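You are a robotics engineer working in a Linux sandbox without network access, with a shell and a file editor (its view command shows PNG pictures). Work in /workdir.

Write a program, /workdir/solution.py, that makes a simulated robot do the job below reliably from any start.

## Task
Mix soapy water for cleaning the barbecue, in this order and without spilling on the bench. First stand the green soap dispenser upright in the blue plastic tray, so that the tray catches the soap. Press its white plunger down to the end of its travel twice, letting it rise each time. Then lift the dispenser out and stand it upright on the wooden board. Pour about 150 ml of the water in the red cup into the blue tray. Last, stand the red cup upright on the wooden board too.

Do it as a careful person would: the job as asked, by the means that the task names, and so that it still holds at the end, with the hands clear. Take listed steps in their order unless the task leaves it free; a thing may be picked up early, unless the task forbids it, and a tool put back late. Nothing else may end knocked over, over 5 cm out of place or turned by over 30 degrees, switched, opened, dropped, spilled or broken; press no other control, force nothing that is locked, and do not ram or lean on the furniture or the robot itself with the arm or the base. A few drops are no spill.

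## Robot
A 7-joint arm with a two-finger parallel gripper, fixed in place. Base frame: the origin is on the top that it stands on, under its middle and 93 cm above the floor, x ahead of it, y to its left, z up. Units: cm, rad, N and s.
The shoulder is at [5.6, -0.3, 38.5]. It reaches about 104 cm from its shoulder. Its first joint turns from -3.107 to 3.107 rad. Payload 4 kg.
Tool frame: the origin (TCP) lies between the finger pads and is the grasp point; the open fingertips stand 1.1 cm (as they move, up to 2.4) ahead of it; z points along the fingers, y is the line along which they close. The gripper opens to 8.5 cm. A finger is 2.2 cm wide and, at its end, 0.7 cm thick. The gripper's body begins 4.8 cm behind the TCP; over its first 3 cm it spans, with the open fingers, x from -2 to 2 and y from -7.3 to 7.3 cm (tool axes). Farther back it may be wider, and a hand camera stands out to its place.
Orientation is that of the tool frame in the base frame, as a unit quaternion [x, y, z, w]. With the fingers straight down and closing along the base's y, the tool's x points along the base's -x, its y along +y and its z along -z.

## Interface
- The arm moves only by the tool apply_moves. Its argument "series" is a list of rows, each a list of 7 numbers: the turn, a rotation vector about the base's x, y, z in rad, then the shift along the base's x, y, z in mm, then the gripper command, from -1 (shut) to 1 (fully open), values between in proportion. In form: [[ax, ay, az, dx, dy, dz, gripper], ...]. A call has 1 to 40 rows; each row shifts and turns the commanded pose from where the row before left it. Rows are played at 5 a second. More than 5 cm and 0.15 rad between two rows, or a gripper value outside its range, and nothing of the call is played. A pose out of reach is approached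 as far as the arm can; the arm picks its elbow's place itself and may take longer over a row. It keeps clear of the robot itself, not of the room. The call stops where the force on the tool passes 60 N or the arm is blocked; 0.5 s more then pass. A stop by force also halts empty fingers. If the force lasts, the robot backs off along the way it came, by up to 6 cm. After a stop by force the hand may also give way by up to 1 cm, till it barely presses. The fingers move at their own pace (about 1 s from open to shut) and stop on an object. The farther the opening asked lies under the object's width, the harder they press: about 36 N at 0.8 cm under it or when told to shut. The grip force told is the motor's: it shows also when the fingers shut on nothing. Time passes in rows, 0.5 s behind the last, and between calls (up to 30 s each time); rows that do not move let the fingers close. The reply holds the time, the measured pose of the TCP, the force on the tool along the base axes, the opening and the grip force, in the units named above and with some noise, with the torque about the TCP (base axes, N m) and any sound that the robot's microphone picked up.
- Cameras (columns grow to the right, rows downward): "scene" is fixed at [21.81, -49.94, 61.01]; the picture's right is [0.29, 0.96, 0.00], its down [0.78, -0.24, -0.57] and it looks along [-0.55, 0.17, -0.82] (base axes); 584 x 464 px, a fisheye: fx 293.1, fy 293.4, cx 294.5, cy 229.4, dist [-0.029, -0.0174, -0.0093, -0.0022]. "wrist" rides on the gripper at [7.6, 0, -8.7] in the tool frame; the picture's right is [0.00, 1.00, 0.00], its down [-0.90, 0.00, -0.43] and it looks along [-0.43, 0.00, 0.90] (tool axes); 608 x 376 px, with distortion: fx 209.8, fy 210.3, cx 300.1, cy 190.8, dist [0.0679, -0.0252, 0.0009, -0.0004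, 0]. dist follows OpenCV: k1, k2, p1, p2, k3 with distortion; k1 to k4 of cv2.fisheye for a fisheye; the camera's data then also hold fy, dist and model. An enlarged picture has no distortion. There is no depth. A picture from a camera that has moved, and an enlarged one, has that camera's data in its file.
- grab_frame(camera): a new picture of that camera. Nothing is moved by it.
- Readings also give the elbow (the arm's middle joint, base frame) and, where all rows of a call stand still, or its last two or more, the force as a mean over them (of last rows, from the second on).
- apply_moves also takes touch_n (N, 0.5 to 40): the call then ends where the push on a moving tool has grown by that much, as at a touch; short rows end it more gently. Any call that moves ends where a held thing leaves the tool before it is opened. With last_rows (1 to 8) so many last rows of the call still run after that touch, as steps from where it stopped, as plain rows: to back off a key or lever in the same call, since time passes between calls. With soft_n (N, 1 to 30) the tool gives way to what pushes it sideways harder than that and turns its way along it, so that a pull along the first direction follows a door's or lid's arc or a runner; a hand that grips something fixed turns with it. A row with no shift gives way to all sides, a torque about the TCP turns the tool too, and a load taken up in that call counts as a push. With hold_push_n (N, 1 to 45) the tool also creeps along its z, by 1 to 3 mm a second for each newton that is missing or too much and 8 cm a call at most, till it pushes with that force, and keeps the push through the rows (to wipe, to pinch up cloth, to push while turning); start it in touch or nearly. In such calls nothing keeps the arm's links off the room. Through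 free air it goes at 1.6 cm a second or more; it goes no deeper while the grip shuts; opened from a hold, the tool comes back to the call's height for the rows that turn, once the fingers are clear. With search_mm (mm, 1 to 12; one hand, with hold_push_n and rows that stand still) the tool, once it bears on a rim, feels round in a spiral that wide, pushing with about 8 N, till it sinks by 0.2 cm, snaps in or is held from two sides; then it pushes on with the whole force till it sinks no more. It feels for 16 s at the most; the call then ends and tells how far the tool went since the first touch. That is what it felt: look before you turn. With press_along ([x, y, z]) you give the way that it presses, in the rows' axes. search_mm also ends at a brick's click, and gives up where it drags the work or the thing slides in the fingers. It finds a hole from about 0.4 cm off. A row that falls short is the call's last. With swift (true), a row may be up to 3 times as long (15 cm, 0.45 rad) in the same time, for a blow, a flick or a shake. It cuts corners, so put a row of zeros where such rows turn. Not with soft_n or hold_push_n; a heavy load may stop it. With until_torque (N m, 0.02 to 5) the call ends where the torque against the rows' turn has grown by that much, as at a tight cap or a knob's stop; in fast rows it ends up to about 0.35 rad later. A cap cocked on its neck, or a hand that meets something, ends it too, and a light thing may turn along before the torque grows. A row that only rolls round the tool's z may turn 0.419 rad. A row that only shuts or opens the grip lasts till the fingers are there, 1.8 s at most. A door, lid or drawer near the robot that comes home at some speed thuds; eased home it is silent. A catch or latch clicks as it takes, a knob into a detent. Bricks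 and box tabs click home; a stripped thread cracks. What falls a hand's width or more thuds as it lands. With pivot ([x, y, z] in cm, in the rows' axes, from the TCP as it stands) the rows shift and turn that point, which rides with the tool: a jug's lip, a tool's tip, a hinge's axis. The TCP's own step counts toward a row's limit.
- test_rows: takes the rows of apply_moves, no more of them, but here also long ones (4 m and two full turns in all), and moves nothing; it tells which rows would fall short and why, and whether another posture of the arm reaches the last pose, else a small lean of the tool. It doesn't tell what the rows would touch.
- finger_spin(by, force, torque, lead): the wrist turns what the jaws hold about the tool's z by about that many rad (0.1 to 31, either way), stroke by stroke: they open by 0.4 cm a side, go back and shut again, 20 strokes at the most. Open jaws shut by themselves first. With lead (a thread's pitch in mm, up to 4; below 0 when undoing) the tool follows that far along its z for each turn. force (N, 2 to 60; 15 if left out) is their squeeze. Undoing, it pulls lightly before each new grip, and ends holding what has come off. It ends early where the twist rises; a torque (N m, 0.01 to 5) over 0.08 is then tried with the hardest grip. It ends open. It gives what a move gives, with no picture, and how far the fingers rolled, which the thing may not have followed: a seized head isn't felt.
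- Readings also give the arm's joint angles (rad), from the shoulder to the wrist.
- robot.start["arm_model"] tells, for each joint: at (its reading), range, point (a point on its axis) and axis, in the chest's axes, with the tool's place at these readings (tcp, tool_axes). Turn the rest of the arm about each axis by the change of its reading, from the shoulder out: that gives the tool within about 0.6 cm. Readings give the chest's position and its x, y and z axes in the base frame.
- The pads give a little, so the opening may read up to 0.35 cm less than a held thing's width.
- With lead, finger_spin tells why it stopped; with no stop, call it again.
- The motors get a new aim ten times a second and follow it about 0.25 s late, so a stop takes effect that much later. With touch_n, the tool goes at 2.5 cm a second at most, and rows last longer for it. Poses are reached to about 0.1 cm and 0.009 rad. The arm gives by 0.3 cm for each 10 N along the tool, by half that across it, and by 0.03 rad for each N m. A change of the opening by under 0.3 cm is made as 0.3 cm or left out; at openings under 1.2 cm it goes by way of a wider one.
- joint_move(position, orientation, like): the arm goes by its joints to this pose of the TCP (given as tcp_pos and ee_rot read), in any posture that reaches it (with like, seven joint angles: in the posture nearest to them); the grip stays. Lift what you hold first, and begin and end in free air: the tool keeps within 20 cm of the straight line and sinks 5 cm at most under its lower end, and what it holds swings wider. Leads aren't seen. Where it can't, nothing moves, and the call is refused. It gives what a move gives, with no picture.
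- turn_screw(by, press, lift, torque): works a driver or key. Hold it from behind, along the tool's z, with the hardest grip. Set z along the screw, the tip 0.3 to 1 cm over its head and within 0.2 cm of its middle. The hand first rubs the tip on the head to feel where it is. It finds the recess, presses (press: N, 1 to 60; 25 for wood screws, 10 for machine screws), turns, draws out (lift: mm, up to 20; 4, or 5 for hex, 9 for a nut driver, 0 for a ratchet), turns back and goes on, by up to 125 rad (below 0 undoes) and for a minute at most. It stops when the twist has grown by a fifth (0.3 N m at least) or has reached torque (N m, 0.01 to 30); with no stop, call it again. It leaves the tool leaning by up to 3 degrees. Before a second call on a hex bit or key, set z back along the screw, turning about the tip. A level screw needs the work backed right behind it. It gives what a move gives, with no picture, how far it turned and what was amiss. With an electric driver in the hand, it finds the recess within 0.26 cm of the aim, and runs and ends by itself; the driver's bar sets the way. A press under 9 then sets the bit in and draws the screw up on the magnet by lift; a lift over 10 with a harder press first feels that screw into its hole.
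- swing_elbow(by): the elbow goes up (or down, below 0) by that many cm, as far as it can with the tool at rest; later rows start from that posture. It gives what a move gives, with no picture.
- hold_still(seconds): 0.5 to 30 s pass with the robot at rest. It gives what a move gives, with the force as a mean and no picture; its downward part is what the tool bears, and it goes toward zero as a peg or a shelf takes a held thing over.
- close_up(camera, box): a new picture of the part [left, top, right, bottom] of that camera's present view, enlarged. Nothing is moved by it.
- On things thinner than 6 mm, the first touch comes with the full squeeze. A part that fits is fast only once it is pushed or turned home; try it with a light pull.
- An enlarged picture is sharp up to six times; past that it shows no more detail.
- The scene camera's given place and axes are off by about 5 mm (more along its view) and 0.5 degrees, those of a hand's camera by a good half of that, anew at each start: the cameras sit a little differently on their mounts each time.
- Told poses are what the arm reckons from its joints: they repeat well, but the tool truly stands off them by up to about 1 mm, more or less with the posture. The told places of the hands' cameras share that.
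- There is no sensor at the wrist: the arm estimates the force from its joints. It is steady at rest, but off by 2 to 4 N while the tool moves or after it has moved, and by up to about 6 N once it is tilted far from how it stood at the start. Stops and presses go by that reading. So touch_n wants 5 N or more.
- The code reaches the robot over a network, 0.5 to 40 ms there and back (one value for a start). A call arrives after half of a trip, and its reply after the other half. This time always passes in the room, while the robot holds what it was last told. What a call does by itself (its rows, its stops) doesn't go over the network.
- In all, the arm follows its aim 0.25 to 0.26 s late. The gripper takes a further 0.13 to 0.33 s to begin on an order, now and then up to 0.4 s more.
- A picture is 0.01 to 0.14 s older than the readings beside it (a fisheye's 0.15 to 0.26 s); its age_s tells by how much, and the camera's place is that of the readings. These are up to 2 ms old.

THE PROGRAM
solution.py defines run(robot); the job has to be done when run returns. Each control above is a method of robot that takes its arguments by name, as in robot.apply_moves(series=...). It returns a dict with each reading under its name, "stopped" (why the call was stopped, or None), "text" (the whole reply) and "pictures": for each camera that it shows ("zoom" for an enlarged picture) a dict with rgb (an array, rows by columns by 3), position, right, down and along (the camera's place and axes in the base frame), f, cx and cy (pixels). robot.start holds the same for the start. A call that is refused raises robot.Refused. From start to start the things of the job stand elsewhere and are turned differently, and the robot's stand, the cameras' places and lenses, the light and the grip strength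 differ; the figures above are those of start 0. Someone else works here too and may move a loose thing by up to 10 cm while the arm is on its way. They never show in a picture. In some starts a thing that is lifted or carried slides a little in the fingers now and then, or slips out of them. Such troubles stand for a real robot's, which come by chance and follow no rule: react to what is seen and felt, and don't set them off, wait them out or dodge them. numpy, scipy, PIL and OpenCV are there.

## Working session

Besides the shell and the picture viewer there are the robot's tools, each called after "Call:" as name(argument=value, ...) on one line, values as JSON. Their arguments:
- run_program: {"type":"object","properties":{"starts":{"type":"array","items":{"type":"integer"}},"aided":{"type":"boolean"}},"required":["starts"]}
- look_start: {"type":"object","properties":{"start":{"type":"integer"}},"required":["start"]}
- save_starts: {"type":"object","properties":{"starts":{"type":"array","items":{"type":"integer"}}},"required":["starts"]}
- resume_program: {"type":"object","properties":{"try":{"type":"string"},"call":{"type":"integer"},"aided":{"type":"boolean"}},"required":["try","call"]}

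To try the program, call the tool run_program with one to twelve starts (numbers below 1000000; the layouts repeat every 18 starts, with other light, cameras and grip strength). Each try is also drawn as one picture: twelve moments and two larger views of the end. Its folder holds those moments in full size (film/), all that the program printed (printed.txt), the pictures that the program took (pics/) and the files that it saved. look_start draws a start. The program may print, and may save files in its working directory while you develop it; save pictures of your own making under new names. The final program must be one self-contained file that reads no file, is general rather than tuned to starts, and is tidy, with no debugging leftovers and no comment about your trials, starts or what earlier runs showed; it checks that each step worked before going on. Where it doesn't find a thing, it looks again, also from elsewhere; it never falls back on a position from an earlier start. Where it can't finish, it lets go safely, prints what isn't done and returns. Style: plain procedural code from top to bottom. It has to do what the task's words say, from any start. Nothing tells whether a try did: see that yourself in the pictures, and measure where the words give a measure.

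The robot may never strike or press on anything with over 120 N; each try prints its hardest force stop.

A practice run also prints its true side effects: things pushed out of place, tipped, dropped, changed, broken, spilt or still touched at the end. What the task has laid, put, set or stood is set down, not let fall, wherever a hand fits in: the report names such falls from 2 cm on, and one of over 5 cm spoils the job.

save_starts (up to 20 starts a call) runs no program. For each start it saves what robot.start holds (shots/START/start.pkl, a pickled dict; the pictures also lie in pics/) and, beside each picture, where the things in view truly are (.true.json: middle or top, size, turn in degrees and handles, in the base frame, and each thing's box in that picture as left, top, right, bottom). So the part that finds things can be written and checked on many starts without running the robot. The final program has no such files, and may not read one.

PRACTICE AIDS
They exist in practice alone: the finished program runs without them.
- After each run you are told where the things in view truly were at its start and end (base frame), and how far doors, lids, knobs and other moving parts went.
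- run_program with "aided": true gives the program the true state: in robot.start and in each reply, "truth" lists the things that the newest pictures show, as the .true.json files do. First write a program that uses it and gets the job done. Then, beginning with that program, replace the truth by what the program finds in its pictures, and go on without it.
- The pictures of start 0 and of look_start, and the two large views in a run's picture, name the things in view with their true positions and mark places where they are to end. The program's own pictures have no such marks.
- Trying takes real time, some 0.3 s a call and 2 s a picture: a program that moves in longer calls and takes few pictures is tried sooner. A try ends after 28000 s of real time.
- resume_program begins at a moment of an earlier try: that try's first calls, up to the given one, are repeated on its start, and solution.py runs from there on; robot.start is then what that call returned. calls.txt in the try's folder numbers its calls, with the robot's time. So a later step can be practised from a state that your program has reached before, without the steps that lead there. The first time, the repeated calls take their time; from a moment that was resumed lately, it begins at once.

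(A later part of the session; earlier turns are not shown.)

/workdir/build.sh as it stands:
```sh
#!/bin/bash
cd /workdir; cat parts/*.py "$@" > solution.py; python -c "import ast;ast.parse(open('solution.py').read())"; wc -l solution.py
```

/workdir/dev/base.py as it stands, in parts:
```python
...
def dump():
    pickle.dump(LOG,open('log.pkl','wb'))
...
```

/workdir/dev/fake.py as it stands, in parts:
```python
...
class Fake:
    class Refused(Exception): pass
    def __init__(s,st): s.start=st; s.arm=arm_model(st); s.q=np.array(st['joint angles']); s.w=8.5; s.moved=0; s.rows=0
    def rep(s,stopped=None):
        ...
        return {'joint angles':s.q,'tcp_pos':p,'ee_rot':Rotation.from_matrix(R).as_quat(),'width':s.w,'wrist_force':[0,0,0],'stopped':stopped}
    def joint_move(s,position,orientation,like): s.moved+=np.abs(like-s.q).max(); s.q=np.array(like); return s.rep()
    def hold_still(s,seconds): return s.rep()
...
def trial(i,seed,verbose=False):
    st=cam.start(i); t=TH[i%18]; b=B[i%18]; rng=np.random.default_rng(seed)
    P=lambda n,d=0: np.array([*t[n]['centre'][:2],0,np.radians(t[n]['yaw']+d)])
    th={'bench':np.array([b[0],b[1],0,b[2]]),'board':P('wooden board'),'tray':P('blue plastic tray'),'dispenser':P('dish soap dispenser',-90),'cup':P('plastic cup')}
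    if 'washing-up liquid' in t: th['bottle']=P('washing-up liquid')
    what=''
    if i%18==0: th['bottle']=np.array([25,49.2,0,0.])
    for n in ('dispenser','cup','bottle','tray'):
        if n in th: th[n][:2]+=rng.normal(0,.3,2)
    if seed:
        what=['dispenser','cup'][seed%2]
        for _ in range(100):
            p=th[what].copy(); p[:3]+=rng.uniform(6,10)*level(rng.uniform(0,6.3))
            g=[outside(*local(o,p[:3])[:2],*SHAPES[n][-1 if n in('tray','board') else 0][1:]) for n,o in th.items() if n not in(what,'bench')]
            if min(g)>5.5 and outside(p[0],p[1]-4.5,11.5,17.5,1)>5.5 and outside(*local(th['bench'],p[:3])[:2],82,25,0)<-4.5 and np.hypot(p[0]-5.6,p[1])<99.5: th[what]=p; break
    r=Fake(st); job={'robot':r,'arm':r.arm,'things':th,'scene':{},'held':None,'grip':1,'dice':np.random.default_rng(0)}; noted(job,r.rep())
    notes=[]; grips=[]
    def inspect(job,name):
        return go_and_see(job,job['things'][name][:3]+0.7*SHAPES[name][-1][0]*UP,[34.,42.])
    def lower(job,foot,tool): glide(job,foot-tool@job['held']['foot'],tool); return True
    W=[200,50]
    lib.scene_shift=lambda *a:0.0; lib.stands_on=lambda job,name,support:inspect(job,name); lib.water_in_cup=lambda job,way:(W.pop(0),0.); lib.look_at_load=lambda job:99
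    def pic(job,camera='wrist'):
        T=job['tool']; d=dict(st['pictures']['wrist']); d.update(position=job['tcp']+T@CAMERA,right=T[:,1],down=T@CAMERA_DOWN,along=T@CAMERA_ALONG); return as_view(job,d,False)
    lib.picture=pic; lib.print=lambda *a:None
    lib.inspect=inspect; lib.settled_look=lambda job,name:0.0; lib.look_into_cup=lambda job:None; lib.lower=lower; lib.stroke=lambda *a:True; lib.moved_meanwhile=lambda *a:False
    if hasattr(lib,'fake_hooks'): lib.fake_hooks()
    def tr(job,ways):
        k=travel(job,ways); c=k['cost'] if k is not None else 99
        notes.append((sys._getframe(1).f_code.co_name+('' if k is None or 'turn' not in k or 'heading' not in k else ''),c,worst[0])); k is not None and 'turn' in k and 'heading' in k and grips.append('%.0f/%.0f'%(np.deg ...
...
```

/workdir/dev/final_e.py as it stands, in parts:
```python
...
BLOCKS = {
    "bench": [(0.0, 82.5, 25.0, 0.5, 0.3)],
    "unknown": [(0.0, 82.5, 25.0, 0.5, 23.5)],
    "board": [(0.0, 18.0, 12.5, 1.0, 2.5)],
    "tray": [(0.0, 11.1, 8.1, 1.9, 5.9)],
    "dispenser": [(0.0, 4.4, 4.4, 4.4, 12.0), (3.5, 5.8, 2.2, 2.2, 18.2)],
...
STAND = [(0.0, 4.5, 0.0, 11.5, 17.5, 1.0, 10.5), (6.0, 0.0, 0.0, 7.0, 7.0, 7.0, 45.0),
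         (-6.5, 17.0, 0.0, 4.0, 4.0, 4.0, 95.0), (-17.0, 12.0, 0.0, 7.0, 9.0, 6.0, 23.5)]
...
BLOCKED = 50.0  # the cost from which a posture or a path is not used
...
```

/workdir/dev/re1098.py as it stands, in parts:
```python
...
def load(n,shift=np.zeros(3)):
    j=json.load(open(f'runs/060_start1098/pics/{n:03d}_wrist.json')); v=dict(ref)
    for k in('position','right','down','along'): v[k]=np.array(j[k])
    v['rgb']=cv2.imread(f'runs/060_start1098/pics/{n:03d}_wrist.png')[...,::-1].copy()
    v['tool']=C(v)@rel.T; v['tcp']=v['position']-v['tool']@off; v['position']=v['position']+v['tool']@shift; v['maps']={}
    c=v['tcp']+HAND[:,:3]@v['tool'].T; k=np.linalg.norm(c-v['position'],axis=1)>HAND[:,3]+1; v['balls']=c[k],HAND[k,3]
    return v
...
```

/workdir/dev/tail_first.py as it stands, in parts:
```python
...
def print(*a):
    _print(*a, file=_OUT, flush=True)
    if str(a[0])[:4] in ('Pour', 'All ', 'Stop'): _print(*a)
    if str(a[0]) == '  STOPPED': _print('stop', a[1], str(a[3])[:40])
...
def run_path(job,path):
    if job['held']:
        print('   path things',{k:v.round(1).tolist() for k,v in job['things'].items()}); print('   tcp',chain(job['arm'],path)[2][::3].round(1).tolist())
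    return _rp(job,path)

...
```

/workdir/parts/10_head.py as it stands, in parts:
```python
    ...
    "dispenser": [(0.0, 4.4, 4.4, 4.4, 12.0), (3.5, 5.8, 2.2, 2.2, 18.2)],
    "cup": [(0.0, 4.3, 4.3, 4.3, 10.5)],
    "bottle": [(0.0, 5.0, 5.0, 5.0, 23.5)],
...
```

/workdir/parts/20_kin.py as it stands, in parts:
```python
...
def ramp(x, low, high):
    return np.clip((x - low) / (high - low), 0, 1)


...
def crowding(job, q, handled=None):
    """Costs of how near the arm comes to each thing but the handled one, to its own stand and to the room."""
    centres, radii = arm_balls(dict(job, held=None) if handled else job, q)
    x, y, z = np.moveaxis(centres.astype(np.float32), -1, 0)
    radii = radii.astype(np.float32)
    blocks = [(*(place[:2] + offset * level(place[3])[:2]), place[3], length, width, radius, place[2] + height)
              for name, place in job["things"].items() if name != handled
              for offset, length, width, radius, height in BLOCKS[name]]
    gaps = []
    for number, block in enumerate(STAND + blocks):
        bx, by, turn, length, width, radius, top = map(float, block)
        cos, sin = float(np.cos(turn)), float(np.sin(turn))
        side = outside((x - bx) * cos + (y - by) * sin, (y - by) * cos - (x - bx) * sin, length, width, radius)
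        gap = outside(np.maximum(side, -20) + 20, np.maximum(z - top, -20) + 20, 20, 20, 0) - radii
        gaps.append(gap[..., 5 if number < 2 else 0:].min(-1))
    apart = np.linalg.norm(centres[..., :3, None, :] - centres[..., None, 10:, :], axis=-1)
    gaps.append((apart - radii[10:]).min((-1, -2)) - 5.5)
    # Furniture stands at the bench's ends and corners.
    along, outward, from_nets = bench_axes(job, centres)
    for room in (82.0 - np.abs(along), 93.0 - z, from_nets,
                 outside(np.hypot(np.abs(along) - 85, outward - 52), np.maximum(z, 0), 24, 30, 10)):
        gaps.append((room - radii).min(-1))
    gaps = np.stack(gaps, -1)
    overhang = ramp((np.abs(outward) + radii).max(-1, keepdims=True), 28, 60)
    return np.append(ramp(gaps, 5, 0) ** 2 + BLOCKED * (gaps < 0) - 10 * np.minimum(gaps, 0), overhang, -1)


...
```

```bash
cd /workdir && sed -n 41,80p dev/fake.py; cat dev/lib.py
```

```text
    def pic(job,camera='wrist'):
        T=job['tool']; d=dict(st['pictures']['wrist']); d.update(position=job['tcp']+T@CAMERA,right=T[:,1],down=T@CAMERA_DOWN,along=T@CAMERA_ALONG); return as_view(job,d,False)
    lib.picture=pic; lib.print=lambda *a:None
    lib.inspect=inspect; lib.settled_look=lambda job,name:0.0; lib.look_into_cup=lambda job:None; lib.lower=lower; lib.stroke=lambda *a:True; lib.moved_meanwhile=lambda *a:False
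    if hasattr(lib,'fake_hooks'): lib.fake_hooks()
    def tr(job,ways):
        k=travel(job,ways); c=k['cost'] if k is not None else 99
        notes.append((sys._getframe(1).f_code.co_name+('' if k is None or 'turn' not in k or 'heading' not in k else ''),c,worst[0])); k is not None and 'turn' in k and 'heading' in k and grips.append('%.0f/%.0f'%(np.degrees(k['dip']),np.degrees(wrapped(k['turn'])))); worst[0]=0; return k
    worst=[0]
    car=[0,0,-99,0]
    def rp(job,path):
        C=crowding(job,path); worst[0]=max(worst[0],C[3:].sum(-1).max())
        if C[3:].sum(-1).max()>5 and C[0].sum()<50:
            names=['plate','col','mast','blind']+[n for n in job['things'] for _ in BLOCKS[n]]+['self','ends','top','net','furn','over']; j=C[3:].max(0).argmax()
            print('   ',i,sys._getframe(3).f_code.co_name,names[j],job['held'] and job['held']['name'],C[::3,j].round(1))
        if job['held']:
            T=chain(job['arm'],path)[2]; car[0]+=np.abs(np.diff(path,axis=0)).max(1).sum(); car[1]=max(car[1],T[:,2].max()-7.5)
            car[2]=max(car[2],outside(*local(job['things']['bench'],T)[:,:2].T,82.5,25,.5).max()); car[3]+=np.linalg.norm(np.diff(T,axis=0),axis=1).sum()
        return run_path(job,path)
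    lib.travel=tr; lib.run_path=rp; t0=time.time(); res='ok'
    try:
        stand(job,'dispenser','tray'); pump(job); stand(job,'dispenser','board'); pour(job); stand(job,'cup','board')
    except RuntimeError as e: res='FAIL '+str(e)
    return '%3d L%2d s%d %s %s | %s | %s | pmax %.1f mv %.0f rad %.1f hi %.0f edge %.0f cm %.0f t%.0f'%(i,i%18,seed,what[:4],res,' '.join('%s%.1f'%(n[:1],c) for n,c,w in notes if n not in('go_and_see','glimpse') or c>50),' '.join(grips[:2]),max(w for _,_,w in notes),r.moved,*car,time.time()-t0)
def go(a): return trial(*a)
if __name__=='__main__':
    import multiprocessing as mp
    jobs=eval(sys.argv[1])
    with mp.Pool(2) as p:
        for o in p.imap(go,jobs): print(o,flush=True)
import sys,time,pickle,glob,numpy as np
exec(''.join(open(f).read() for f in sorted(glob.glob('/workdir/parts/*.py'))))
np.set_printoptions(linewidth=200,suppress=True,precision=2)
NAMES={'board':'wooden board','tray':'blue plastic tray','dispenser':'dish soap dispenser','cup':'plastic cup','bottle':'washing-up liquid'}
def load(run):
    L=pickle.load(open('/workdir/runs/%s/log.pkl'%run,'rb'))
    for v in L['views']: v['view']['maps']={}
    return L
def true_place(v,name):
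    t=v['truth'].get(NAMES[name])
    if t is None: return None
    return np.array([*t['centre'][:2],t['foot_top_z'][0],np.radians(t['yaw']-(90 if name=='dispenser' else 0))])
def draw(view,sets,centre,half=90,k=3,name=None):
    u,v,_=project(view,centre); x0=int(np.clip(u-half,0,view['rgb'].shape[1]-2*half)); y0=int(np.clip(v-half,0,view['rgb'].shape[0]-2*half))
    src=view['rgb'][...,::-1] if name is None else np.repeat((255*np.clip(likeness(view,name),0,1)).astype('u1')[...,None],3,2)
    im=cv2.resize(np.ascontiguousarray(src[y0:y0+2*half,x0:x0+2*half]),None,fx=k,fy=k,interpolation=cv2.INTER_CUBIC)
    for P,c in sets:
        u,v,_=project(view,P)
        for a,b in zip(u,v): cv2.circle(im,(int((a-x0+.5)*k),int((b-y0+.5)*k)),1,c,-1)
    return im
def sheet(ims,cols,out='/tmp/m.png'):
    h=max(i.shape[0] for i in ims); w=max(i.shape[1] for i in ims)
    M=np.zeros(((len(ims)+cols-1)//cols*h,cols*w,3),np.uint8)
    for k,i in enumerate(ims): M[k//cols*h:k//cols*h+i.shape[0],k%cols*w:k%cols*w+i.shape[1]]=i
    cv2.imwrite(out,M)
def label(im,t): cv2.putText(im,t,(4,16),0,.5,(255,0,255),1); return im
```

```bash
cd /workdir/dev && python - <<'E'
s=open('fake.py').read()
s=s.replace("'dice':np.random.default_rng(0)}","'dice':np.random.default_rng(seed),'misses':[],'camera_shift':np.zeros(3)}")
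s=s.replace("def joint_move(s,position,orientation,like): s.moved","def joint_move(s,position,orientation,like): s.wp.append(np.array(like)); s.moved").replace("s.rows=0","s.rows=0; s.wp=[]")
s=s.replace("lib.look_at_load=lambda job:99","lib.look_at_load=lambda job:(job.update(view=pic(job)),99)[1]")
s=s.replace("    if seed:\n        what=['dispenser','cup'][seed%2]","    if seed%3:\n        what=['dispenser','cup'][seed%3-1]")
s=s.replace("        return run_path(job,path)\n","""        r.wp=[job['q']]; ok=run_path(job,path); W_=np.array(r.wp)
        Q=np.vstack([np.linspace(a,b,8) for a,b in zip(W_[:-1],W_[1:])]); C=lib.gaps_of(job,Q)
        names=['plate','col','mast','blind']+[n for n in job['things'] for _ in BLOCKS[n]]+['self','ends','top','net','furn']
        for j,n in enumerate(names):
            g=C[:,j]
            if g.min()<3: dips.append((i%18,seed,n,job['held'] and job['held']['name'],sys._getframe(2).f_code.co_name,g.min(),g[0],g[-1]))
        return ok
""").replace("    worst=[0]\n","    worst=[0]; dips=[]\n")
s=s.replace("    return '%3d L%2d","    return dips,car,'%3d L%2d")
s=s[:s.index("if __name__")]+'''import inspect as _i
_src=''.join(open(f).read() for f in sorted(glob.glob('/workdir/parts/*.py'))); _src=_src[_src.index('def crowding'):_src.index('def strain')]
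exec(_src[:_src.index('    overhang =')].replace('def crowding','def gaps_of')+'    return gaps\\n',lib.__dict__)
if __name__=='__main__':
    import multiprocessing as mp
    with mp.Pool(2) as p: R=p.map(go,eval(sys.argv[1]),1)
    pickle.dump(R,open(sys.argv[2],'wb'))
'''
open('fake2.py','w').write(s)
open('fake2r.py','w').write('''import pickle,sys,numpy as np,collections
for f in sys.argv[1:]:
    R=pickle.load(open(f,'rb')); D=[d for r in R for d in r[0]]
    print(f,len(R),'fails',[r[2][:70] for r in R if 'FAIL' in r[2]],'carry rad/hi/edge/cm',np.mean([r[1] for r in R],0).round(1),'t',np.mean([float(r[2].split(' t')[-1]) for r in R]).round(0))
    for kind,sel in(('mid-path',lambda d:d[5]<min(d[6],d[7])-0.3),('at ends',lambda d:d[5]>=min(d[6],d[7])-0.3 and d[7]<=d[6])):
        for held in(True,False):
            E=[d for d in D if sel(d) and bool(d[3])==held]
            print(' ',kind,'held' if held else 'free',' '.join('%s %s'%(n,np.histogram([d[5] for d in E if d[2]==n],[-99,0,.5,1,1.5,2,3])[0]) for n in sorted({d[2] for d in E}) if min(d[5] for d in E if d[2]==n)<2))
''')
E
OMP_NUM_THREADS=1 timeout 570 python fake2.py "[(i,s) for s in (0,1,2) for i in range(18)]" f_old.pkl | tail -5; python fake2r.py f_old.pkl
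```

```text
f_old.pkl 54 fails [] carry rad/hi/edge/cm [  7.6   9.4  -5.4 249. ] t 11.0
  mid-path held bench [0 0 0 0 1 5] board [ 0  0  0  0  1 31] bottle [0 0 1 1 0 2] cup [1 1 0 2 0 3] dispenser [0 1 0 1 3 5] net [0 1 0 0 0 3] plate [0 1 0 0 0 1] tray [ 2 19 26 13 33 26]
  mid-path free dispenser [0 0 0 0 1 4] ends [0 0 0 0 1 0] net [ 0  0  0  0  2 12]
  at ends held dispenser [0 0 1 0 0 3] net [0 0 2 4 3 8] tray [ 0  0 23  7  0  9]
  at ends free bottle [0 0 1 1 0 0] mast [0 1 0 5 1 8] net [0 3 2 1 0 4]
```

```bash
cd /workdir && python - <<'E'
p='parts/20_kin.py'; s=open(p).read()
s=s.replace('''    return np.append(ramp(gaps, 5, 0) ** 2 + BLOCKED * (gaps < 0) - 10 * np.minimum(gaps, 0), overhang, -1)''','''    cost = ramp(gaps, 5, 0) ** 2 + 6 * ramp(gaps, 2.5, 0) ** 2 + BLOCKED * (gaps < 0) - 10 * np.minimum(gaps, 0)
    return np.append(cost, overhang, -1)''')
open(p,'w').write(s)
E
cd dev; OMP_NUM_THREADS=1 timeout 570 python fake2.py "[(i,s) for s in (0,1,2) for i in range(18)]" f_a.pkl | tail -5; python fake2r.py f_a.pkl
```

```text
f_a.pkl 54 fails [] carry rad/hi/edge/cm [  8.5  10.2  -5.6 265.7] t 14.0
  mid-path held board [ 0  0  0  0  1 36] cup [0 0 1 0 1 3] plate [0 0 0 0 1 1] tray [ 0  0  6  4 16 25]
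  mid-path free dispenser [0 0 1 1 0 8]
  at ends held dispenser [0 0 0 0 1 2] ends [0 0 1 0 0 0] net [0 0 0 0 4 6] tray [ 0  0 19 32  0 28]
  at ends free cup [0 0 0 0 2 0] dispenser [0 0 1 1 0 0] mast [0 0 0 0 3 6]
```

```bash
cd /workdir/dev && python - <<'E'
import pickle
R=pickle.load(open('f_a.pkl','rb'))
for r in R:
    for d in r[0]:
        if d[5]<1.5 and not(d[2]=='tray' and d[3]=='cup' and d[5]>min(d[6:])-0.3) and (d[7]<=d[6] or d[5]<d[6]-0.3): print(d[:5],'%.1f (%.1f → %.1f)'%d[5:])
E
```

```text
(0, 0, 'ends', 'dispenser', 'tr') 0.8 (25.6 → 0.8)
(3, 0, 'tray', 'cup', 'tr') 0.7 (1.0 → 19.2)
(8, 0, 'tray', 'cup', 'tr') 0.7 (7.0 → 1.0)
(10, 0, 'tray', 'dispenser', 'tr') 1.3 (9.3 → 2.6)
(11, 0, 'tray', 'cup', 'tr') 0.7 (1.0 → 29.9)
(12, 0, 'dispenser', None, 'tr') 1.4 (8.8 → 12.5)
(13, 0, 'tray', 'dispenser', 'tr') 1.5 (7.0 → 2.6)
(4, 1, 'tray', 'cup', 'tr') 0.7 (4.3 → 1.0)
(7, 1, 'tray', 'dispenser', 'tr') 1.3 (24.0 → 2.6)
(8, 1, 'dispenser', None, 'tr') 0.9 (12.3 → 0.9)
(11, 1, 'tray', 'cup', 'tr') 0.5 (8.8 → 1.0)
(15, 1, 'dispenser', None, 'tr') 1.0 (13.2 → 1.0)
(15, 1, 'dispenser', None, 'tr') 0.6 (1.0 → 14.9)
(0, 2, 'tray', 'dispenser', 'tr') 1.1 (35.7 → 2.6)
(0, 2, 'cup', 'dispenser', 'tr') 0.8 (6.8 → 34.9)
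(11, 2, 'tray', 'cup', 'tr') 0.6 (1.0 → 20.7)
```

```bash
cd /workdir && sed -i 's/"cup": \[(0.0, 4.3, 4.3, 4.3, 10.5)\]/"cup": [(0.0, 4.3, 4.3, 4.3, 11.5)]/' parts/10_head.py && cd dev && sed -i 's/g.min(),g\[0\],g\[-1\]))/g.min(),g[0],g[-1],lib.gaps_of(job,path)[:,j].min()))/' fake2.py && OMP_NUM_THREADS=1 timeout 575 python fake2.py "[(i,s) for s in (3,4,5,7,8,10,11,13) for i in (0,7,8,9,14,15,16)]" f_b.pkl | tail -5; python fake2r.py f_b.pkl; python - <<'E'
import pickle
R=pickle.load(open('f_b.pkl','rb'))
for r in R:
    for d in r[0]:
        if d[5]<1.5 and not(d[2]=='tray' and d[3]=='cup') and (d[7]<=d[6] or d[5]<d[6]-0.3): print(d[:4],'%.1f (%.1f → %.1f) planned %.1f'%d[5:])
E
```

```text
f_b.pkl 56 fails [] carry rad/hi/edge/cm [  9.3  10.9  -4.  276. ] t 14.0
  mid-path held bench [0 0 0 0 1 5] bottle [0 0 0 1 0 2] cup [0 0 0 2 4 9] tray [ 0  0  0  4 15 31]
  mid-path free dispenser [0 0 1 0 0 9]
  at ends held net [ 0  0  0  0  3 10] tray [ 0  0 36 20  0 28]
  at ends free dispenser [0 0 1 0 0 0] mast [ 0  0  0  0  5 13] net [ 0  0  3  2  0 10]
(0, 3, 'tray', 'dispenser') 1.3 (35.1 → 2.6) planned 1.3
(16, 3, 'net', None) 0.9 (19.5 → 1.0) planned 1.0
(0, 4, 'tray', 'dispenser') 1.1 (32.1 → 2.6) planned 1.1
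(7, 4, 'dispenser', None) 0.9 (8.8 → 11.1) planned 2.0
(8, 4, 'dispenser', None) 0.9 (12.3 → 0.9) planned 0.9
(0, 5, 'bottle', 'dispenser') 1.4 (6.4 → 28.9) planned 1.5
(16, 5, 'net', None) 1.0 (18.8 → 1.0) planned 1.0
(0, 7, 'tray', 'dispenser') 1.2 (38.6 → 2.6) planned 1.2
(7, 8, 'cup', 'dispenser') 1.1 (4.7 → 18.1) planned 1.1
(16, 10, 'net', None) 1.0 (21.9 → 1.0) planned 1.0
(0, 11, 'cup', 'dispenser') 1.5 (2.4 → 41.3) planned 1.6
(16, 11, 'net', None) 0.9 (18.7 → 0.9) planned 0.9
(9, 13, 'tray', 'dispenser') 1.4 (7.6 → 2.6) planned 1.5
(16, 13, 'net', None) 1.1 (21.9 → 1.1) planned 1.1
```

```bash
cd /workdir/dev && OMP_NUM_THREADS=1 timeout 575 python fake2.py "[(i,s) for s in (0,1,2) for i in range(18)]" f_c.pkl | tail -5; python fake2r.py f_c.pkl; python - <<'E'
import pickle
A,B=(pickle.load(open(f,'rb')) for f in('f_old.pkl','f_c.pkl'))
for a,b in zip(A,B):
    ga,gb=a[2].split('|')[2].split(),b[2].split('|')[2].split()
    hard=lambda g:any(int(x.split('/')[0])>40 or abs(int(x.split('/')[1]))>80 for x in g)
    if hard(ga) or hard(gb): print(a[2][4:16],ga,gb,b[2].split('|')[1][:40])
E
```

```text
f_c.pkl 54 fails [] carry rad/hi/edge/cm [  8.9  10.3  -5.5 268. ] t 14.0
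  mid-path held board [ 0  0  0  0  2 47] cup [0 0 1 0 1 3] dispenser [0 0 0 0 3 8] plate [0 0 0 0 2 2] tray [ 0  0  6  2 21 34]
  mid-path free dispenser [0 0 0 1 0 6]
  at ends held dispenser [0 0 0 0 1 2] net [0 0 0 0 4 6] tray [ 0  0 28 25  0 24]
  at ends free cup [0 0 0 1 0 2] dispenser [0 0 1 1 0 0] mast [0 0 0 0 3 6]
L 0 s0  ok | ['42/-1', '33/83'] ['48/-51', '48/59']  t7.5 c1.9 p1.3 t5.2 c1.1 t4.4 c2.1 c1.4
L 1 s0  ok | ['42/37', '27/46'] ['48/87', '33/56']  t5.7 c1.0 p0.4 t4.8 c2.2 t3.1 c2.5 c0.9
L 2 s0  ok | ['33/-48', '27/-26'] ['48/-38', '27/-12']  t5.2 c1.1 p0.0 t4.6 c2.4 t3.5 c2.3 c0.8
L 3 s0  ok | ['27/85', '22/77'] ['42/65', '27/67']  t5.4 c1.8 p0.0 t6.3 c2.3 t4.0 c3.0 c1.1
L 4 s0  ok | ['33/-64', '33/-58'] ['48/6', '42/30']  t5.8 c2.0 p0.0 t4.6 c1.8 t3.2 c2.1 c1.2
L 5 s0  ok | ['27/16', '27/8'] ['48/-4', '42/-22']  t5.3 c1.1 p0.0 t4.8 c1.2 t3.3 c2.5 c0.8
L 6 s0  ok | ['33/32', '27/5'] ['42/42', '27/5']  t4.5 c2.1 p0.5 t4.5 c0.7 t3.2 c2.2 c0.7
L 7 s0  ok | ['48/9', '22/2'] ['48/-11', '22/-12']  t6.8 c1.4 p1.6 t4.9 c1.6 t4.8 c3.5 c1.2
L 8 s0  ok | ['27/-110', '27/28'] ['27/-110', '22/28']  t10.1 c3.6 p0.9 t4.7 c1.0 t2.8 c1.8 c0.
L 9 s0  ok | ['42/82', '27/-30'] ['48/72', '27/-60']  t6.2 c1.6 p1.4 t5.3 c1.6 t5.8 c4.0 c1.3
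L10 s0  ok | ['33/-34', '27/-31'] ['48/-44', '48/-31']  t4.9 c0.9 p0.0 t4.6 c0.6 t3.1 c2.0 c1.1
L11 s0  ok | ['33/-57', '27/-62'] ['42/-57', '33/-42']  t4.9 c1.7 p0.1 t4.8 c1.4 t3.4 c2.9 c1.3
L12 s0  ok | ['22/-68', '33/-57'] ['22/-68', '48/-57']  t6.2 c3.4 p1.0 t5.1 c1.6 t6.3 c2.3 c1.1
L14 s0  ok | ['33/93', '27/55'] ['48/-57', '42/-55']  t6.0 c1.3 p1.1 t5.7 c1.1 t4.6 c3.2 c0.5
L15 s0  ok | ['33/-88', '33/83'] ['42/-88', '48/73']  t6.6 c2.5 p0.5 t6.1 c1.7 t2.8 c2.4 c0.5
L16 s0  ok | ['33/13', '33/42'] ['48/-27', '33/56']  t5.9 c1.1 p0.0 t5.3 c5.0 t5.7 c4.7 c2.6
L 0 s1 disp  ['33/49', '33/65'] ['42/39', '48/55']  t6.3 c2.6 p1.2 t4.9 c1.1 t4.0 c2.1 c1.4
L 1 s1 disp  ['33/57', '33/56'] ['42/57', '33/56']  t4.1 c1.9 p0.4 t4.8 c2.0 t3.1 c2.5 c0.9
L 2 s1 disp  ['33/-58', '27/-26'] ['48/-48', '27/2']  t6.1 c1.0 p0.0 t4.6 c2.7 t4.3 c2.7 c1.4
L 4 s1 disp  ['33/-64', '33/-58'] ['48/-54', '42/-48']  t4.9 c0.9 p0.7 t5.0 c1.2 t3.8 c2.5 c0.8
L 5 s1 disp  ['33/-34', '27/-32'] ['48/-54', '42/-32']  t4.9 c1.1 p0.7 t4.9 c1.0 t3.3 c2.4 c0.7
L 6 s1 disp  ['33/42', '27/19'] ['48/82', '27/49']  t7.4 c2.3 p0.0 t4.7 c0.7 t2.9 c1.9 c0.4
L 7 s1 disp  ['33/-1', '33/8'] ['42/-1', '42/-58']  t5.2 c2.4 p1.7 t6.1 c1.6 t5.4 c3.9 c1.5
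L 8 s1 disp  ['48/30', '27/18'] ['33/-150', '27/18']  t13.4 c3.9 p0.5 t4.7 c1.2 t3.5 c2.6 c0.
L 9 s1 disp  ['42/-38', '27/-50'] ['48/12', '27/-60']  t6.3 c1.4 p1.2 t5.2 c1.5 t4.7 c3.1 c0.5
L10 s1 disp  ['33/-44', '27/-31'] ['48/-54', '48/-31']  t4.8 c0.9 p0.0 t4.6 c0.8 t3.1 c2.2 c0.3
L11 s1 disp  ['27/-47', '27/-62'] ['42/-57', '27/-62']  t4.5 c1.7 p0.9 t4.7 c1.2 t3.0 c2.5 c0.4
L12 s1 disp  ['27/-78', '27/-51'] ['42/-78', '27/-57']  t5.6 c2.1 p0.5 t4.7 c1.6 t5.9 c1.9 c1.0
L14 s1 disp  ['42/93', '27/55'] ['48/-57', '42/-55']  t6.8 c1.3 p1.2 t5.7 c1.1 t4.5 c3.1 c0.3
L15 s1 disp  ['27/-128', '33/83'] ['33/-148', '48/55']  t14.8 c3.9 p0.5 t5.5 c1.7 t2.7 c2.4 c0.
L16 s1 disp  ['33/-47', '33/36'] ['48/-57', '27/66']  t6.8 c0.8 p0.4 t5.4 c5.2 t6.0 c4.7 c2.8
L17 s1 disp  ['27/39', '27/-59'] ['42/39', '27/-59']  t4.8 c2.2 p0.6 t4.7 c2.2 t4.0 c3.1 c1.1
L 0 s2 cup o ['42/-1', '33/83'] ['48/-1', '48/59']  t7.0 c1.6 p1.2 t5.1 c1.1 t3.7 c2.1 c1.3
L 1 s2 cup o ['33/57', '33/56'] ['48/57', '33/56']  t4.3 c0.8 p0.5 t4.8 c2.0 t3.3 c2.5 c1.2
L 2 s2 cup o ['33/-58', '27/-22'] ['48/-38', '27/-8']  t5.2 c1.2 p0.3 t4.5 c2.8 t4.8 c3.0 c1.4
L 3 s2 cup o ['33/85', '22/77'] ['48/75', '22/77']  t5.7 c0.8 p0.6 t6.2 c2.0 t3.1 c2.4 c1.0
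L 4 s2 cup o ['33/-44', '27/-58'] ['48/6', '42/20']  t5.8 c1.8 p0.0 t4.6 c1.3 t3.4 c2.3 c0.8
L 5 s2 cup o ['27/16', '27/-2'] ['48/-24', '42/-32']  t5.2 c1.0 p0.0 t4.8 c1.1 t3.0 c2.8 c0.6
L 6 s2 cup o ['33/32', '27/5'] ['42/42', '27/5']  t4.5 c2.1 p0.5 t4.5 c0.7 t3.1 c2.2 c0.7
L 7 s2 cup o ['48/9', '27/2'] ['48/-11', '27/-22']  t6.7 c1.4 p1.5 t5.4 c1.5 t5.4 c3.6 c1.6
L 8 s2 cup o ['27/-110', '27/28'] ['27/-110', '22/28']  t10.3 c3.8 p0.9 t4.7 c1.0 t2.4 c1.8 c0.
L 9 s2 cup o ['42/72', '33/-20'] ['48/62', '27/-60']  t7.0 c1.7 p1.4 t5.3 c1.6 t6.2 c3.6 c1.7
L10 s2 cup o ['33/-34', '27/-31'] ['48/-44', '48/-31']  t4.9 c0.9 p0.0 t4.6 c0.8 t2.8 c2.1 c0.5
L11 s2 cup o ['33/-57', '27/-62'] ['42/-57', '33/-42']  t4.9 c2.0 p0.1 t4.8 c1.3 t2.6 c1.8 c0.6
L12 s2 cup o ['22/-68', '27/-31'] ['22/-68', '48/-57']  t6.2 c3.4 p1.0 t5.2 c1.6 t3.5 c1.6 c0.9
L13 s2 cup o ['27/-59', '27/-23'] ['27/-59', '42/-3']  t5.1 c3.4 p0.7 t4.7 c1.6 t3.3 c2.7 c0.8
L14 s2 cup o ['33/93', '27/55'] ['48/-57', '42/-55']  t6.0 c1.3 p1.2 t5.7 c1.1 t4.2 c3.1 c0.3
L15 s2 cup o ['33/-88', '33/83'] ['42/-88', '48/73']  t6.5 c2.5 p0.5 t6.2 c1.7 t3.2 c2.3 c0.5
L16 s2 cup o ['33/13', '33/52'] ['48/-7', '33/52']  t5.6 c1.1 p0.4 t5.3 c5.0 t5.4 c4.6 c2.5
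```

```bash
cd /workdir && python - <<'E'
p='parts/20_kin.py'; s=open(p).read()
s=s.replace('''    cost = ramp(gaps, 5, 0) ** 2 + 6 * ramp(gaps, 2.5, 0) ** 2 + BLOCKED * (gaps < 0) - 10 * np.minimum(gaps, 0)
    return np.append(cost, overhang, -1)''','''    # Slow work on a thing may come close to others; free moves keep their distance.
    nearness = ramp(gaps, 5, 0) ** 2 + (0 if handled else 6) * ramp(gaps, 2.5, 0) ** 2
    return np.append(nearness + BLOCKED * (gaps < 0) - 10 * np.minimum(gaps, 0), overhang, -1)''')
open(p,'w').write(s)
E
cd dev; OMP_NUM_THREADS=1 timeout 575 python fake2.py "[(i,s) for s in (0,1,2) for i in range(18)]" f_d.pkl | tail -5; python fake2r.py f_d.pkl; python - <<'E'
import pickle
A,B=(pickle.load(open(f,'rb')) for f in('f_old.pkl','f_d.pkl'))
for a,b in zip(A,B):
    ga,gb=a[2].split('|')[2].split(),b[2].split('|')[2].split()
    hard=lambda g:any(int(x.split('/')[0])>40 or abs(int(x.split('/')[1]))>80 for x in g)
    if (hard(ga) or hard(gb)) and ga!=gb: print(a[2][4:16],ga,gb)
for r in B:
    for d in r[0]:
        if d[5]<1.2 and not(d[2]=='tray' and d[3]=='cup') and (d[7]<=d[6] or d[5]<d[6]-0.3): print(d[:4],'%.1f (%.1f → %.1f) planned %.1f'%d[5:])
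E
```

```text
    7 take mast None [0.  0.  0.  0.  0.  0.  0.  0.  0.  0.  0.2]
    7 take mast None [0.  0.  0.  0.  0.  0.  0.  0.  0.  0.3 2.4]
    9 pump net None [0.  0.  0.  0.  0.  0.  0.  0.  0.2 1.7 3.3]
    9 pump net None [0. 0. 0. 0. 0. 0. 0. 0. 0. 0. 0.]
f_d.pkl 54 fails [] carry rad/hi/edge/cm [  8.5   9.6  -4.8 269.4] t 14.0
  mid-path held board [ 0  0  0  0  2 34] bottle [0 0 0 1 0 1] cup [0 0 1 0 1 5] plate [0 0 0 0 2 2] tray [ 0  0  3  2 19 38]
  mid-path free dispenser [0 0 0 1 1 8]
  at ends held dispenser [0 0 1 0 0 4] net [ 0  0  0  3  4 10] tray [ 0  0 27 26  0 20]
  at ends free bottle [0 0 1 1 0 1] cup [0 0 0 0 1 5] mast [0 3 0 1 0 7] net [0 2 0 3 1 2]
L 0 s0  ok | ['42/-1', '33/83'] ['42/-1', '33/69']
L 1 s0  ok | ['42/37', '27/46'] ['22/-83', '27/-54']
L 7 s0  ok | ['48/9', '22/2'] ['42/-11', '22/-12']
L 9 s0  ok | ['42/82', '27/-30'] ['42/82', '33/-10']
L14 s1 disp  ['42/93', '27/55'] ['48/-57', '33/-65']
L 3 s2 cup o ['33/85', '22/77'] ['27/-85', '22/53']
L 7 s2 cup o ['48/9', '27/2'] ['42/-11', '27/-22']
L 9 s2 cup o ['42/72', '33/-20'] ['48/62', '27/-30']
(0, 0, 'bottle', None) 0.9 (23.3 → 0.9) planned 0.9
(7, 0, 'mast', None) 0.3 (6.4 → 0.3) planned 0.3
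(9, 0, 'net', None) 0.1 (16.2 → 0.1) planned 0.1
(7, 2, 'mast', None) 0.2 (6.4 → 0.2) planned 0.2
(7, 2, 'mast', None) 0.5 (10.4 → 0.5) planned 0.5
(9, 2, 'cup', 'dispenser') 1.0 (5.4 → 18.2) planned 1.1
(9, 2, 'net', None) 0.4 (16.6 → 0.4) planned 0.4
(16, 2, 'dispenser', 'cup') 0.9 (24.4 → 0.9) planned 0.9
```

```bash
cd /workdir && python - <<'E'
p='parts/20_kin.py'; s=open(p).read()
s=s.replace('''    # Slow work on a thing may come close to others; free moves keep their distance.
    nearness = ramp(gaps, 5, 0) ** 2 + (0 if handled else 6) * ramp(gaps, 2.5, 0) ** 2
''','''    # Only the slow work on a thing may bring the hand close to the others.
    care = np.full(gaps.shape[-1], 6.0)
    care[len(STAND):len(STAND + blocks)] *= handled is None
    nearness = ramp(gaps, 5, 0) ** 2 + care * ramp(gaps, 2.5, 0) ** 2
''')
open(p,'w').write(s)
E
cd dev; cat > fake2c.py <<'E'
import pickle,sys
A,B=(pickle.load(open(f,'rb')) for f in sys.argv[1:3])
for a,b in zip(A,B):
    ga,gb=a[2].split('|')[2].split(),b[2].split('|')[2].split()
    hard=lambda g:any(int(x.split('/')[0])>40 or abs(int(x.split('/')[1]))>80 for x in g)
    if (hard(ga) or hard(gb)) and ga!=gb: print(a[2][4:16],ga,gb)
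for r in B:
    for d in r[0]:
        if d[5]<1.2 and not(d[2]=='tray' and d[3]=='cup') and (d[7]<=d[6] or d[5]<d[6]-0.3): print(d[:4],'%.1f (%.1f → %.1f) planned %.1f'%d[5:])
E
OMP_NUM_THREADS=1 timeout 575 python fake2.py "[(i,s) for s in (0,1,2) for i in range(18)]" f_e.pkl | tail -5; python fake2r.py f_e.pkl; python fake2c.py f_d.pkl f_e.pkl
```

```text
f_e.pkl 54 fails [] carry rad/hi/edge/cm [  8.4   9.8  -5.3 268.1] t 14.0
  mid-path held board [ 0  0  0  0  1 36] bottle [0 0 0 1 0 1] cup [0 0 1 1 0 5] dispenser [0 0 0 2 0 3] plate [0 0 0 0 1 2] tray [ 0  0  4  3 20 35]
  mid-path free dispenser [0 0 0 1 1 7]
  at ends held net [ 0  0  0  0  2 12] tray [ 0  0 26 27  0 22]
  at ends free bottle [0 0 1 1 0 0] cup [0 0 0 0 1 6] dispenser [0 0 0 0 1 0] mast [0 0 0 0 2 8]
L 0 s0  ok | ['42/-1', '33/69'] ['42/-1', '42/83']
L 7 s0  ok | ['42/-11', '22/-12'] ['48/-11', '22/-12']
L 9 s0  ok | ['42/82', '33/-10'] ['42/82', '27/-30']
L14 s0  ok | ['33/93', '27/55'] ['42/-57', '33/-61']
L 8 s1 disp  ['48/30', '27/18'] ['27/-150', '27/18']
L 9 s1 disp  ['42/-38', '27/-50'] ['42/-28', '27/-50']
L 7 s2 cup o ['42/-11', '27/-22'] ['48/-11', '27/-22']
L14 s2 cup o ['33/93', '27/55'] ['42/-57', '33/-61']
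(0, 0, 'bottle', None) 0.9 (23.3 → 0.9) planned 0.9
(9, 2, 'cup', 'dispenser') 1.0 (5.4 → 18.2) planned 1.1
```

```bash
cd /workdir && ./build.sh && cp solution.py dev/final_f.py && awk 'length>120{print FILENAME": "FNR}' solution.py
```

```text
1550 solution.py
```

Call:
run_program(starts=[1116,1134,1152,1105,1106,1107,1112,1113,1114,1110,1111,1115])

```text
start 1116: the program ran to its end; ended at 524 s after 351 calls; force stops 0; side effects: none; picture: runs/066_start1116/film.png
truly, at the start (base frame, cm): dish soap dispenser middle [5.4, 32.6, 6.6], turned -31.0 degrees; blue plastic tray middle [25.7, -12.6, 2.8], turned -171.0 degrees; dish soap pump middle [4.8, 31.5, 16.5], slid to -0.0 (shut 0.0, open 1.3); wooden board middle [18.2, -54.5, 1.1], turned -151.0 degrees; plastic cup middle [16.7, 28.0, 5.0], turned 10.0 degrees
truly, at the end (base frame, cm): dish soap dispenser middle [27.6, -49.1, 8.8], turned 65.0 degrees; blue plastic tray middle [25.7, -12.6, 2.8], turned -171.0 degrees; dish soap pump middle [28.7, -49.6, 18.7], slid to -0.0 (shut 0.0, open 1.3); wooden board middle [18.2, -54.5, 1.1], turned -151.0 degrees; plastic cup middle [6.0, -54.9, 7.2], turned -85.0 degrees
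truly, parts that move: dish soap pump slides from 0 (shut) to 13 (open) mm: -0 at the start, -0 to 13 on the way, -0 at the end; left grill knob turns from 0 (shut) to 180 (open) degrees: 0 at the start, 0 to 0 on the way, 0 at the end
Poured about 153 of 197 ml.
All steps are done.

start 1134: the program ran to its end; ended at 389 s after 268 calls; force stops 0; side effects: none; picture: runs/066_start1134/film.png
truly, at the start (base frame, cm): dish soap dispenser middle [5.4, 32.6, 6.6], turned -31.0 degrees; blue plastic tray middle [25.7, -12.6, 2.8], turned -171.0 degrees; dish soap pump middle [4.8, 31.5, 16.5], slid to -0.0 (shut 0.0, open 1.3); wooden board middle [18.2, -54.5, 1.1], turned -151.0 degrees; plastic cup middle [16.7, 28.0, 5.0], turned 10.0 degrees
truly, at the end (base frame, cm): dish soap dispenser middle [27.2, -48.9, 8.8], turned 43.0 degrees; blue plastic tray middle [25.7, -12.6, 2.8], turned -171.0 degrees; dish soap pump middle [28.1, -49.8, 18.7], slid to -0.0 (shut 0.0, open 1.3); wooden board middle [18.2, -54.5, 1.1], turned -151.0 degrees; plastic cup middle [8.0, -59.5, 7.2], turned -138.0 degrees
truly, parts that move: dish soap pump slides from 0 (shut) to 13 (open) mm: -0 at the start, -0 to 13 on the way, -0 at the end
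Poured about 155 of 200 ml.
All steps are done.

start 1152: the program ran to its end; ended at 486 s after 324 calls; force stops 0; side effects: none; picture: runs/066_start1152/film.png
truly, at the start (base frame, cm): dish soap dispenser middle [5.4, 32.6, 6.6], turned -31.0 degrees; blue plastic tray middle [25.7, -12.6, 2.8], turned -171.0 degrees; dish soap pump middle [4.8, 31.5, 16.5], slid to -0.0 (shut 0.0, open 1.3); wooden board middle [18.2, -54.5, 1.1], turned -151.0 degrees; plastic cup middle [16.7, 28.0, 5.0], turned 10.0 degrees
truly, at the end (base frame, cm): dish soap dispenser middle [28.0, -49.1, 8.8], turned 65.0 degrees; blue plastic tray middle [25.7, -12.6, 2.8], turned -171.0 degrees; dish soap pump middle [29.1, -49.6, 18.7], slid to -0.0 (shut 0.0, open 1.3); wooden board middle [18.2, -54.5, 1.1], turned -151.0 degrees; plastic cup middle [13.4, -57.1, 7.2], turned -129.0 degrees
truly, parts that move: dish soap pump slides from 0 (shut) to 13 (open) mm: -0 at the start, -0 to 13 on the way, -0 at the end
Poured about 154 of 202 ml.
All steps are done.

start 1105: the program ran to its end; ended at 320 s after 206 calls; force stops 0; side effects: none; picture: runs/066_start1105/film.png
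truly, at the start (base frame, cm): dish soap dispenser middle [1.9, 49.2, 6.6], turned 119.0 degrees; blue plastic tray middle [28.1, 13.7, 2.8], turned 132.0 degrees; dish soap pump middle [3.0, 49.8, 16.5], slid to -0.0 (shut 0.0, open 1.3); wooden board middle [17.3, -35.9, 1.1], turned 167.0 degrees; plastic cup middle [21.1, 44.0, 5.0], turned -91.0 degrees
truly, at the end (base frame, cm): dish soap dispenser middle [6.6, -33.6, 8.8], turned -75.0 degrees; blue plastic tray middle [28.1, 13.7, 2.8], turned 132.0 degrees; dish soap pump middle [5.4, -33.9, 18.7], slid to -0.0 (shut 0.0, open 1.3); wooden board middle [17.3, -35.9, 1.1], turned 167.0 degrees; plastic cup middle [22.8, -37.0, 7.2], turned 119.0 degrees
truly, parts that move: dish soap pump slides from 0 (shut) to 13 (open) mm: -0 at the start, -0 to 13 on the way, -0 at the end
Poured about 153 of 197 ml.
All steps are done.

start 1106: the program ran to its end; ended at 339 s after 219 calls; force stops 0; side effects: none; picture: runs/066_start1106/film.png
truly, at the start (base frame, cm): dish soap dispenser middle [26.9, 21.1, 6.6], turned 90.0 degrees; blue plastic tray middle [45.9, 25.1, 2.8], turned 134.0 degrees; dish soap pump middle [28.1, 21.1, 16.5], slid to -0.0 (shut 0.0, open 1.3); wooden board middle [84.1, 22.6, 1.1], turned 34.0 degrees; plastic cup middle [23.9, 32.3, 5.0], turned -36.0 degrees
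truly, at the end (base frame, cm): dish soap dispenser middle [78.4, 12.0, 8.8], turned 66.0 degrees; blue plastic tray middle [45.9, 25.1, 2.8], turned 134.0 degrees; dish soap pump middle [79.5, 11.5, 18.7], slid to -0.0 (shut 0.0, open 1.3); wooden board middle [84.1, 22.6, 1.1], turned 34.0 degrees; plastic cup middle [88.7, 25.9, 7.2], turned 164.0 degrees
truly, parts that move: dish soap pump slides from 0 (shut) to 13 (open) mm: -0 at the start, -0 to 13 on the way, -0 at the end; top bench drawer slides from 0 (shut) to 330 (open) mm: 0 at the start, 0 to 0 on the way, 0 at the end
Poured about 149 of 208 ml.
All steps are done.

start 1107: the program ran to its end; ended at 441 s after 289 calls; force stops 0; side effects: none; picture: runs/066_start1107/film.png
truly, at the start (base frame, cm): dish soap dispenser middle [0.6, 33.3, 6.6], turned 52.0 degrees; blue plastic tray middle [28.0, 19.1, 2.8], turned -100.0 degrees; dish soap pump middle [1.6, 32.5, 16.5], slid to -0.0 (shut 0.0, open 1.3); wooden board middle [21.2, -37.8, 1.1], turned 70.0 degrees; plastic cup middle [14.9, 49.5, 5.0], turned 111.0 degrees
truly, at the end (base frame, cm): dish soap dispenser middle [24.7, -27.0, 8.8], turned -94.0 degrees; blue plastic tray middle [28.0, 19.1, 2.8], turned -100.0 degrees; dish soap pump middle [23.5, -26.9, 18.7], slid to -0.0 (shut 0.0, open 1.3); wooden board middle [21.2, -37.8, 1.1], turned 70.0 degrees; plastic cup middle [21.0, -50.6, 7.2], turned -36.0 degrees
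truly, parts that move: dish soap pump slides from 0 (shut) to 13 (open) mm: -0 at the start, -0 to 13 on the way, -0 at the end
Poured about 151 of 198 ml.
All steps are done.

start 1112: the program ran to its end; ended at 475 s after 316 calls; force stops 0; side effects: none; picture: runs/066_start1112/film.png
truly, at the start (base frame, cm): dish soap dispenser middle [20.2, 34.2, 6.6], turned -167.0 degrees; blue plastic tray middle [28.9, 13.7, 2.8], turned -175.0 degrees; dish soap pump middle [19.9, 35.4, 16.5], slid to -0.0 (shut 0.0, open 1.3); wooden board middle [3.2, -36.3, 1.1], turned 111.0 degrees; plastic cup middle [18.5, 45.7, 5.0], turned 62.0 degrees
truly, at the end (base frame, cm): dish soap dispenser middle [-0.4, -26.4, 8.8], turned -114.0 degrees; blue plastic tray middle [28.9, 13.7, 2.8], turned -175.0 degrees; dish soap pump middle [-1.6, -25.9, 18.7], slid to -0.0 (shut 0.0, open 1.3); wooden board middle [3.2, -36.3, 1.1], turned 111.0 degrees; plastic cup middle [5.0, -41.8, 7.2], turned -128.0 degrees
truly, parts that move: dish soap pump slides from 0 (shut) to 13 (open) mm: -0 at the start, -0 to 13 on the way, -0 at the end
Poured about 153 of 200 ml.
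All steps are done.

start 1113: the program ran to its end; ended at 363 s after 233 calls; force stops 0; side effects: none; picture: runs/066_start1113/film.png
truly, at the start (base frame, cm): dish soap dispenser middle [58.3, 44.3, 6.6], turned 2.0 degrees; blue plastic tray middle [35.0, 43.9, 2.8], turned -141.0 degrees; dish soap pump middle [58.4, 43.1, 16.5], slid to -0.0 (shut 0.0, open 1.3); wooden board middle [35.5, 7.9, 1.1], turned -139.0 degrees; plastic cup middle [63.5, 55.7, 5.0], turned 73.0 degrees
truly, at the end (base frame, cm): dish soap dispenser middle [43.6, 15.2, 8.8], turned 109.0 degrees; blue plastic tray middle [35.0, 43.9, 2.8], turned -142.0 degrees; dish soap pump middle [44.8, 15.6, 18.7], slid to -0.0 (shut 0.0, open 1.3); wooden board middle [35.5, 7.9, 1.1], turned -139.0 degrees; plastic cup middle [31.2, 4.3, 7.2], turned 103.0 degrees
truly, parts that move: dish soap pump slides from 0 (shut) to 13 (open) mm: -0 at the start, -0 to 13 on the way, -0 at the end; top bench drawer slides from 0 (shut) to 330 (open) mm: 0 at the start, 0 to 0 on the way, 0 at the end
Poured about 153 of 202 ml.
All steps are done.

start 1114: the program ran to its end; ended at 337 s after 218 calls; force stops 0; side effects: none; picture: runs/066_start1114/film.png
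truly, at the start (base frame, cm): dish soap dispenser middle [46.2, -18.0, 6.6], turned -17.0 degrees; blue plastic tray middle [49.9, -41.8, 2.8], turned 126.0 degrees; dish soap pump middle [45.8, -19.2, 16.5], slid to -0.0 (shut 0.0, open 1.3); wooden board middle [76.9, -69.3, 1.1], turned 161.0 degrees; plastic cup middle [25.7, -21.3, 5.0], turned -45.0 degrees
truly, at the end (base frame, cm): dish soap dispenser middle [64.8, -72.6, 8.8], turned 49.0 degrees; blue plastic tray middle [49.9, -41.8, 2.8], turned 126.0 degrees; dish soap pump middle [65.7, -73.4, 18.7], slid to -0.0 (shut 0.0, open 1.3); wooden board middle [76.9, -69.3, 1.1], turned 161.0 degrees; plastic cup middle [68.0, -60.1, 7.2], turned 49.0 degrees
truly, parts that move: dish soap pump slides from 0 (shut) to 13 (open) mm: -0 at the start, -0 to 13 on the way, -0 at the end; top bench drawer slides from 0 (shut) to 330 (open) mm: 0 at the start, 0 to 0 on the way, 0 at the end
Poured about 157 of 204 ml.
All steps are done.

start 1110: the program ran to its end; ended at 356 s after 238 calls; force stops 0; side effects: none; picture: runs/066_start1110/film.png
truly, at the start (base frame, cm): dish soap dispenser middle [98.8, 14.6, 6.6], turned 11.0 degrees; blue plastic tray middle [68.8, 10.6, 2.8], turned -91.0 degrees; dish soap pump middle [99.0, 13.4, 16.5], slid to -0.0 (shut 0.0, open 1.3); wooden board middle [34.0, -3.0, 1.1], turned 56.0 degrees; plastic cup middle [104.2, -9.8, 5.0], turned -20.0 degrees
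truly, at the end (base frame, cm): dish soap dispenser middle [32.5, -15.9, 8.8], turned -76.0 degrees; blue plastic tray middle [68.9, 10.6, 2.8], turned -92.0 degrees; dish soap pump middle [31.3, -16.2, 18.7], slid to -0.0 (shut 0.0, open 1.3); wooden board middle [34.0, -3.0, 1.1], turned 56.0 degrees; plastic cup middle [40.2, 5.9, 7.2], turned 100.0 degrees
truly, parts that move: dish soap pump slides from 0 (shut) to 13 (open) mm: -0 at the start, -0 to 13 on the way, -0 at the end
Poured about 155 of 205 ml.
All steps are done.

start 1111: the program ran to its end; ended at 310 s after 203 calls; force stops 0; side effects: none; picture: runs/066_start1111/film.png
truly, at the start (base frame, cm): dish soap dispenser middle [95.8, 15.3, 6.6], turned 31.0 degrees; blue plastic tray middle [76.9, 3.9, 2.8], turned 127.0 degrees; dish soap pump middle [96.4, 14.2, 16.5], slid to -0.0 (shut 0.0, open 1.3); wooden board middle [31.0, -1.1, 1.1], turned 108.0 degrees; plastic cup middle [99.4, -7.2, 5.0], turned 27.0 degrees
truly, at the end (base frame, cm): dish soap dispenser middle [34.0, -11.6, 8.8], turned -36.0 degrees; blue plastic tray middle [76.9, 3.9, 2.8], turned 127.0 degrees; dish soap pump middle [33.3, -12.6, 18.7], slid to -0.0 (shut 0.0, open 1.3); wooden board middle [31.0, -1.1, 1.1], turned 108.0 degrees; plastic cup middle [33.2, 10.3, 7.2], turned 156.0 degrees
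truly, parts that move: dish soap pump slides from 0 (shut) to 13 (open) mm: -0 at the start, -0 to 13 on the way, -0 at the end; top bench drawer slides from 0 (shut) to 330 (open) mm: 0 at the start, 0 to 0 on the way, 0 at the end
Poured about 160 of 204 ml.
All steps are done.

start 1115: the program ran to its end; ended at 335 s after 214 calls; force stops 0; side effects: none; picture: runs/066_start1115/film.png
truly, at the start (base frame, cm): dish soap dispenser middle [90.1, 2.2, 6.6], turned 119.0 degrees; blue plastic tray middle [55.3, 10.4, 2.8], turned -179.0 degrees; dish soap pump middle [91.2, 2.8, 16.5], slid to -0.0 (shut 0.0, open 1.3); wooden board middle [27.8, -10.5, 1.1], turned -80.0 degrees; plastic cup middle [95.5, -13.7, 5.0], turned 130.0 degrees
truly, at the end (base frame, cm): dish soap dispenser middle [25.8, 0.1, 8.8], turned 120.0 degrees; blue plastic tray middle [55.3, 10.4, 2.8], turned -179.0 degrees; dish soap pump middle [26.9, 0.7, 18.7], slid to -0.0 (shut 0.0, open 1.3); wooden board middle [27.8, -10.5, 1.1], turned -80.0 degrees; plastic cup middle [28.7, -16.0, 7.2], turned -15.0 degrees
truly, parts that move: dish soap pump slides from 0 (shut) to 13 (open) mm: -0 at the start, -0 to 13 on the way, -0 at the end; top bench drawer slides from 0 (shut) to 330 (open) mm: 0 at the start, 0 to 0 on the way, 0 at the end
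Poured about 153 of 204 ml.
All steps are done.
```

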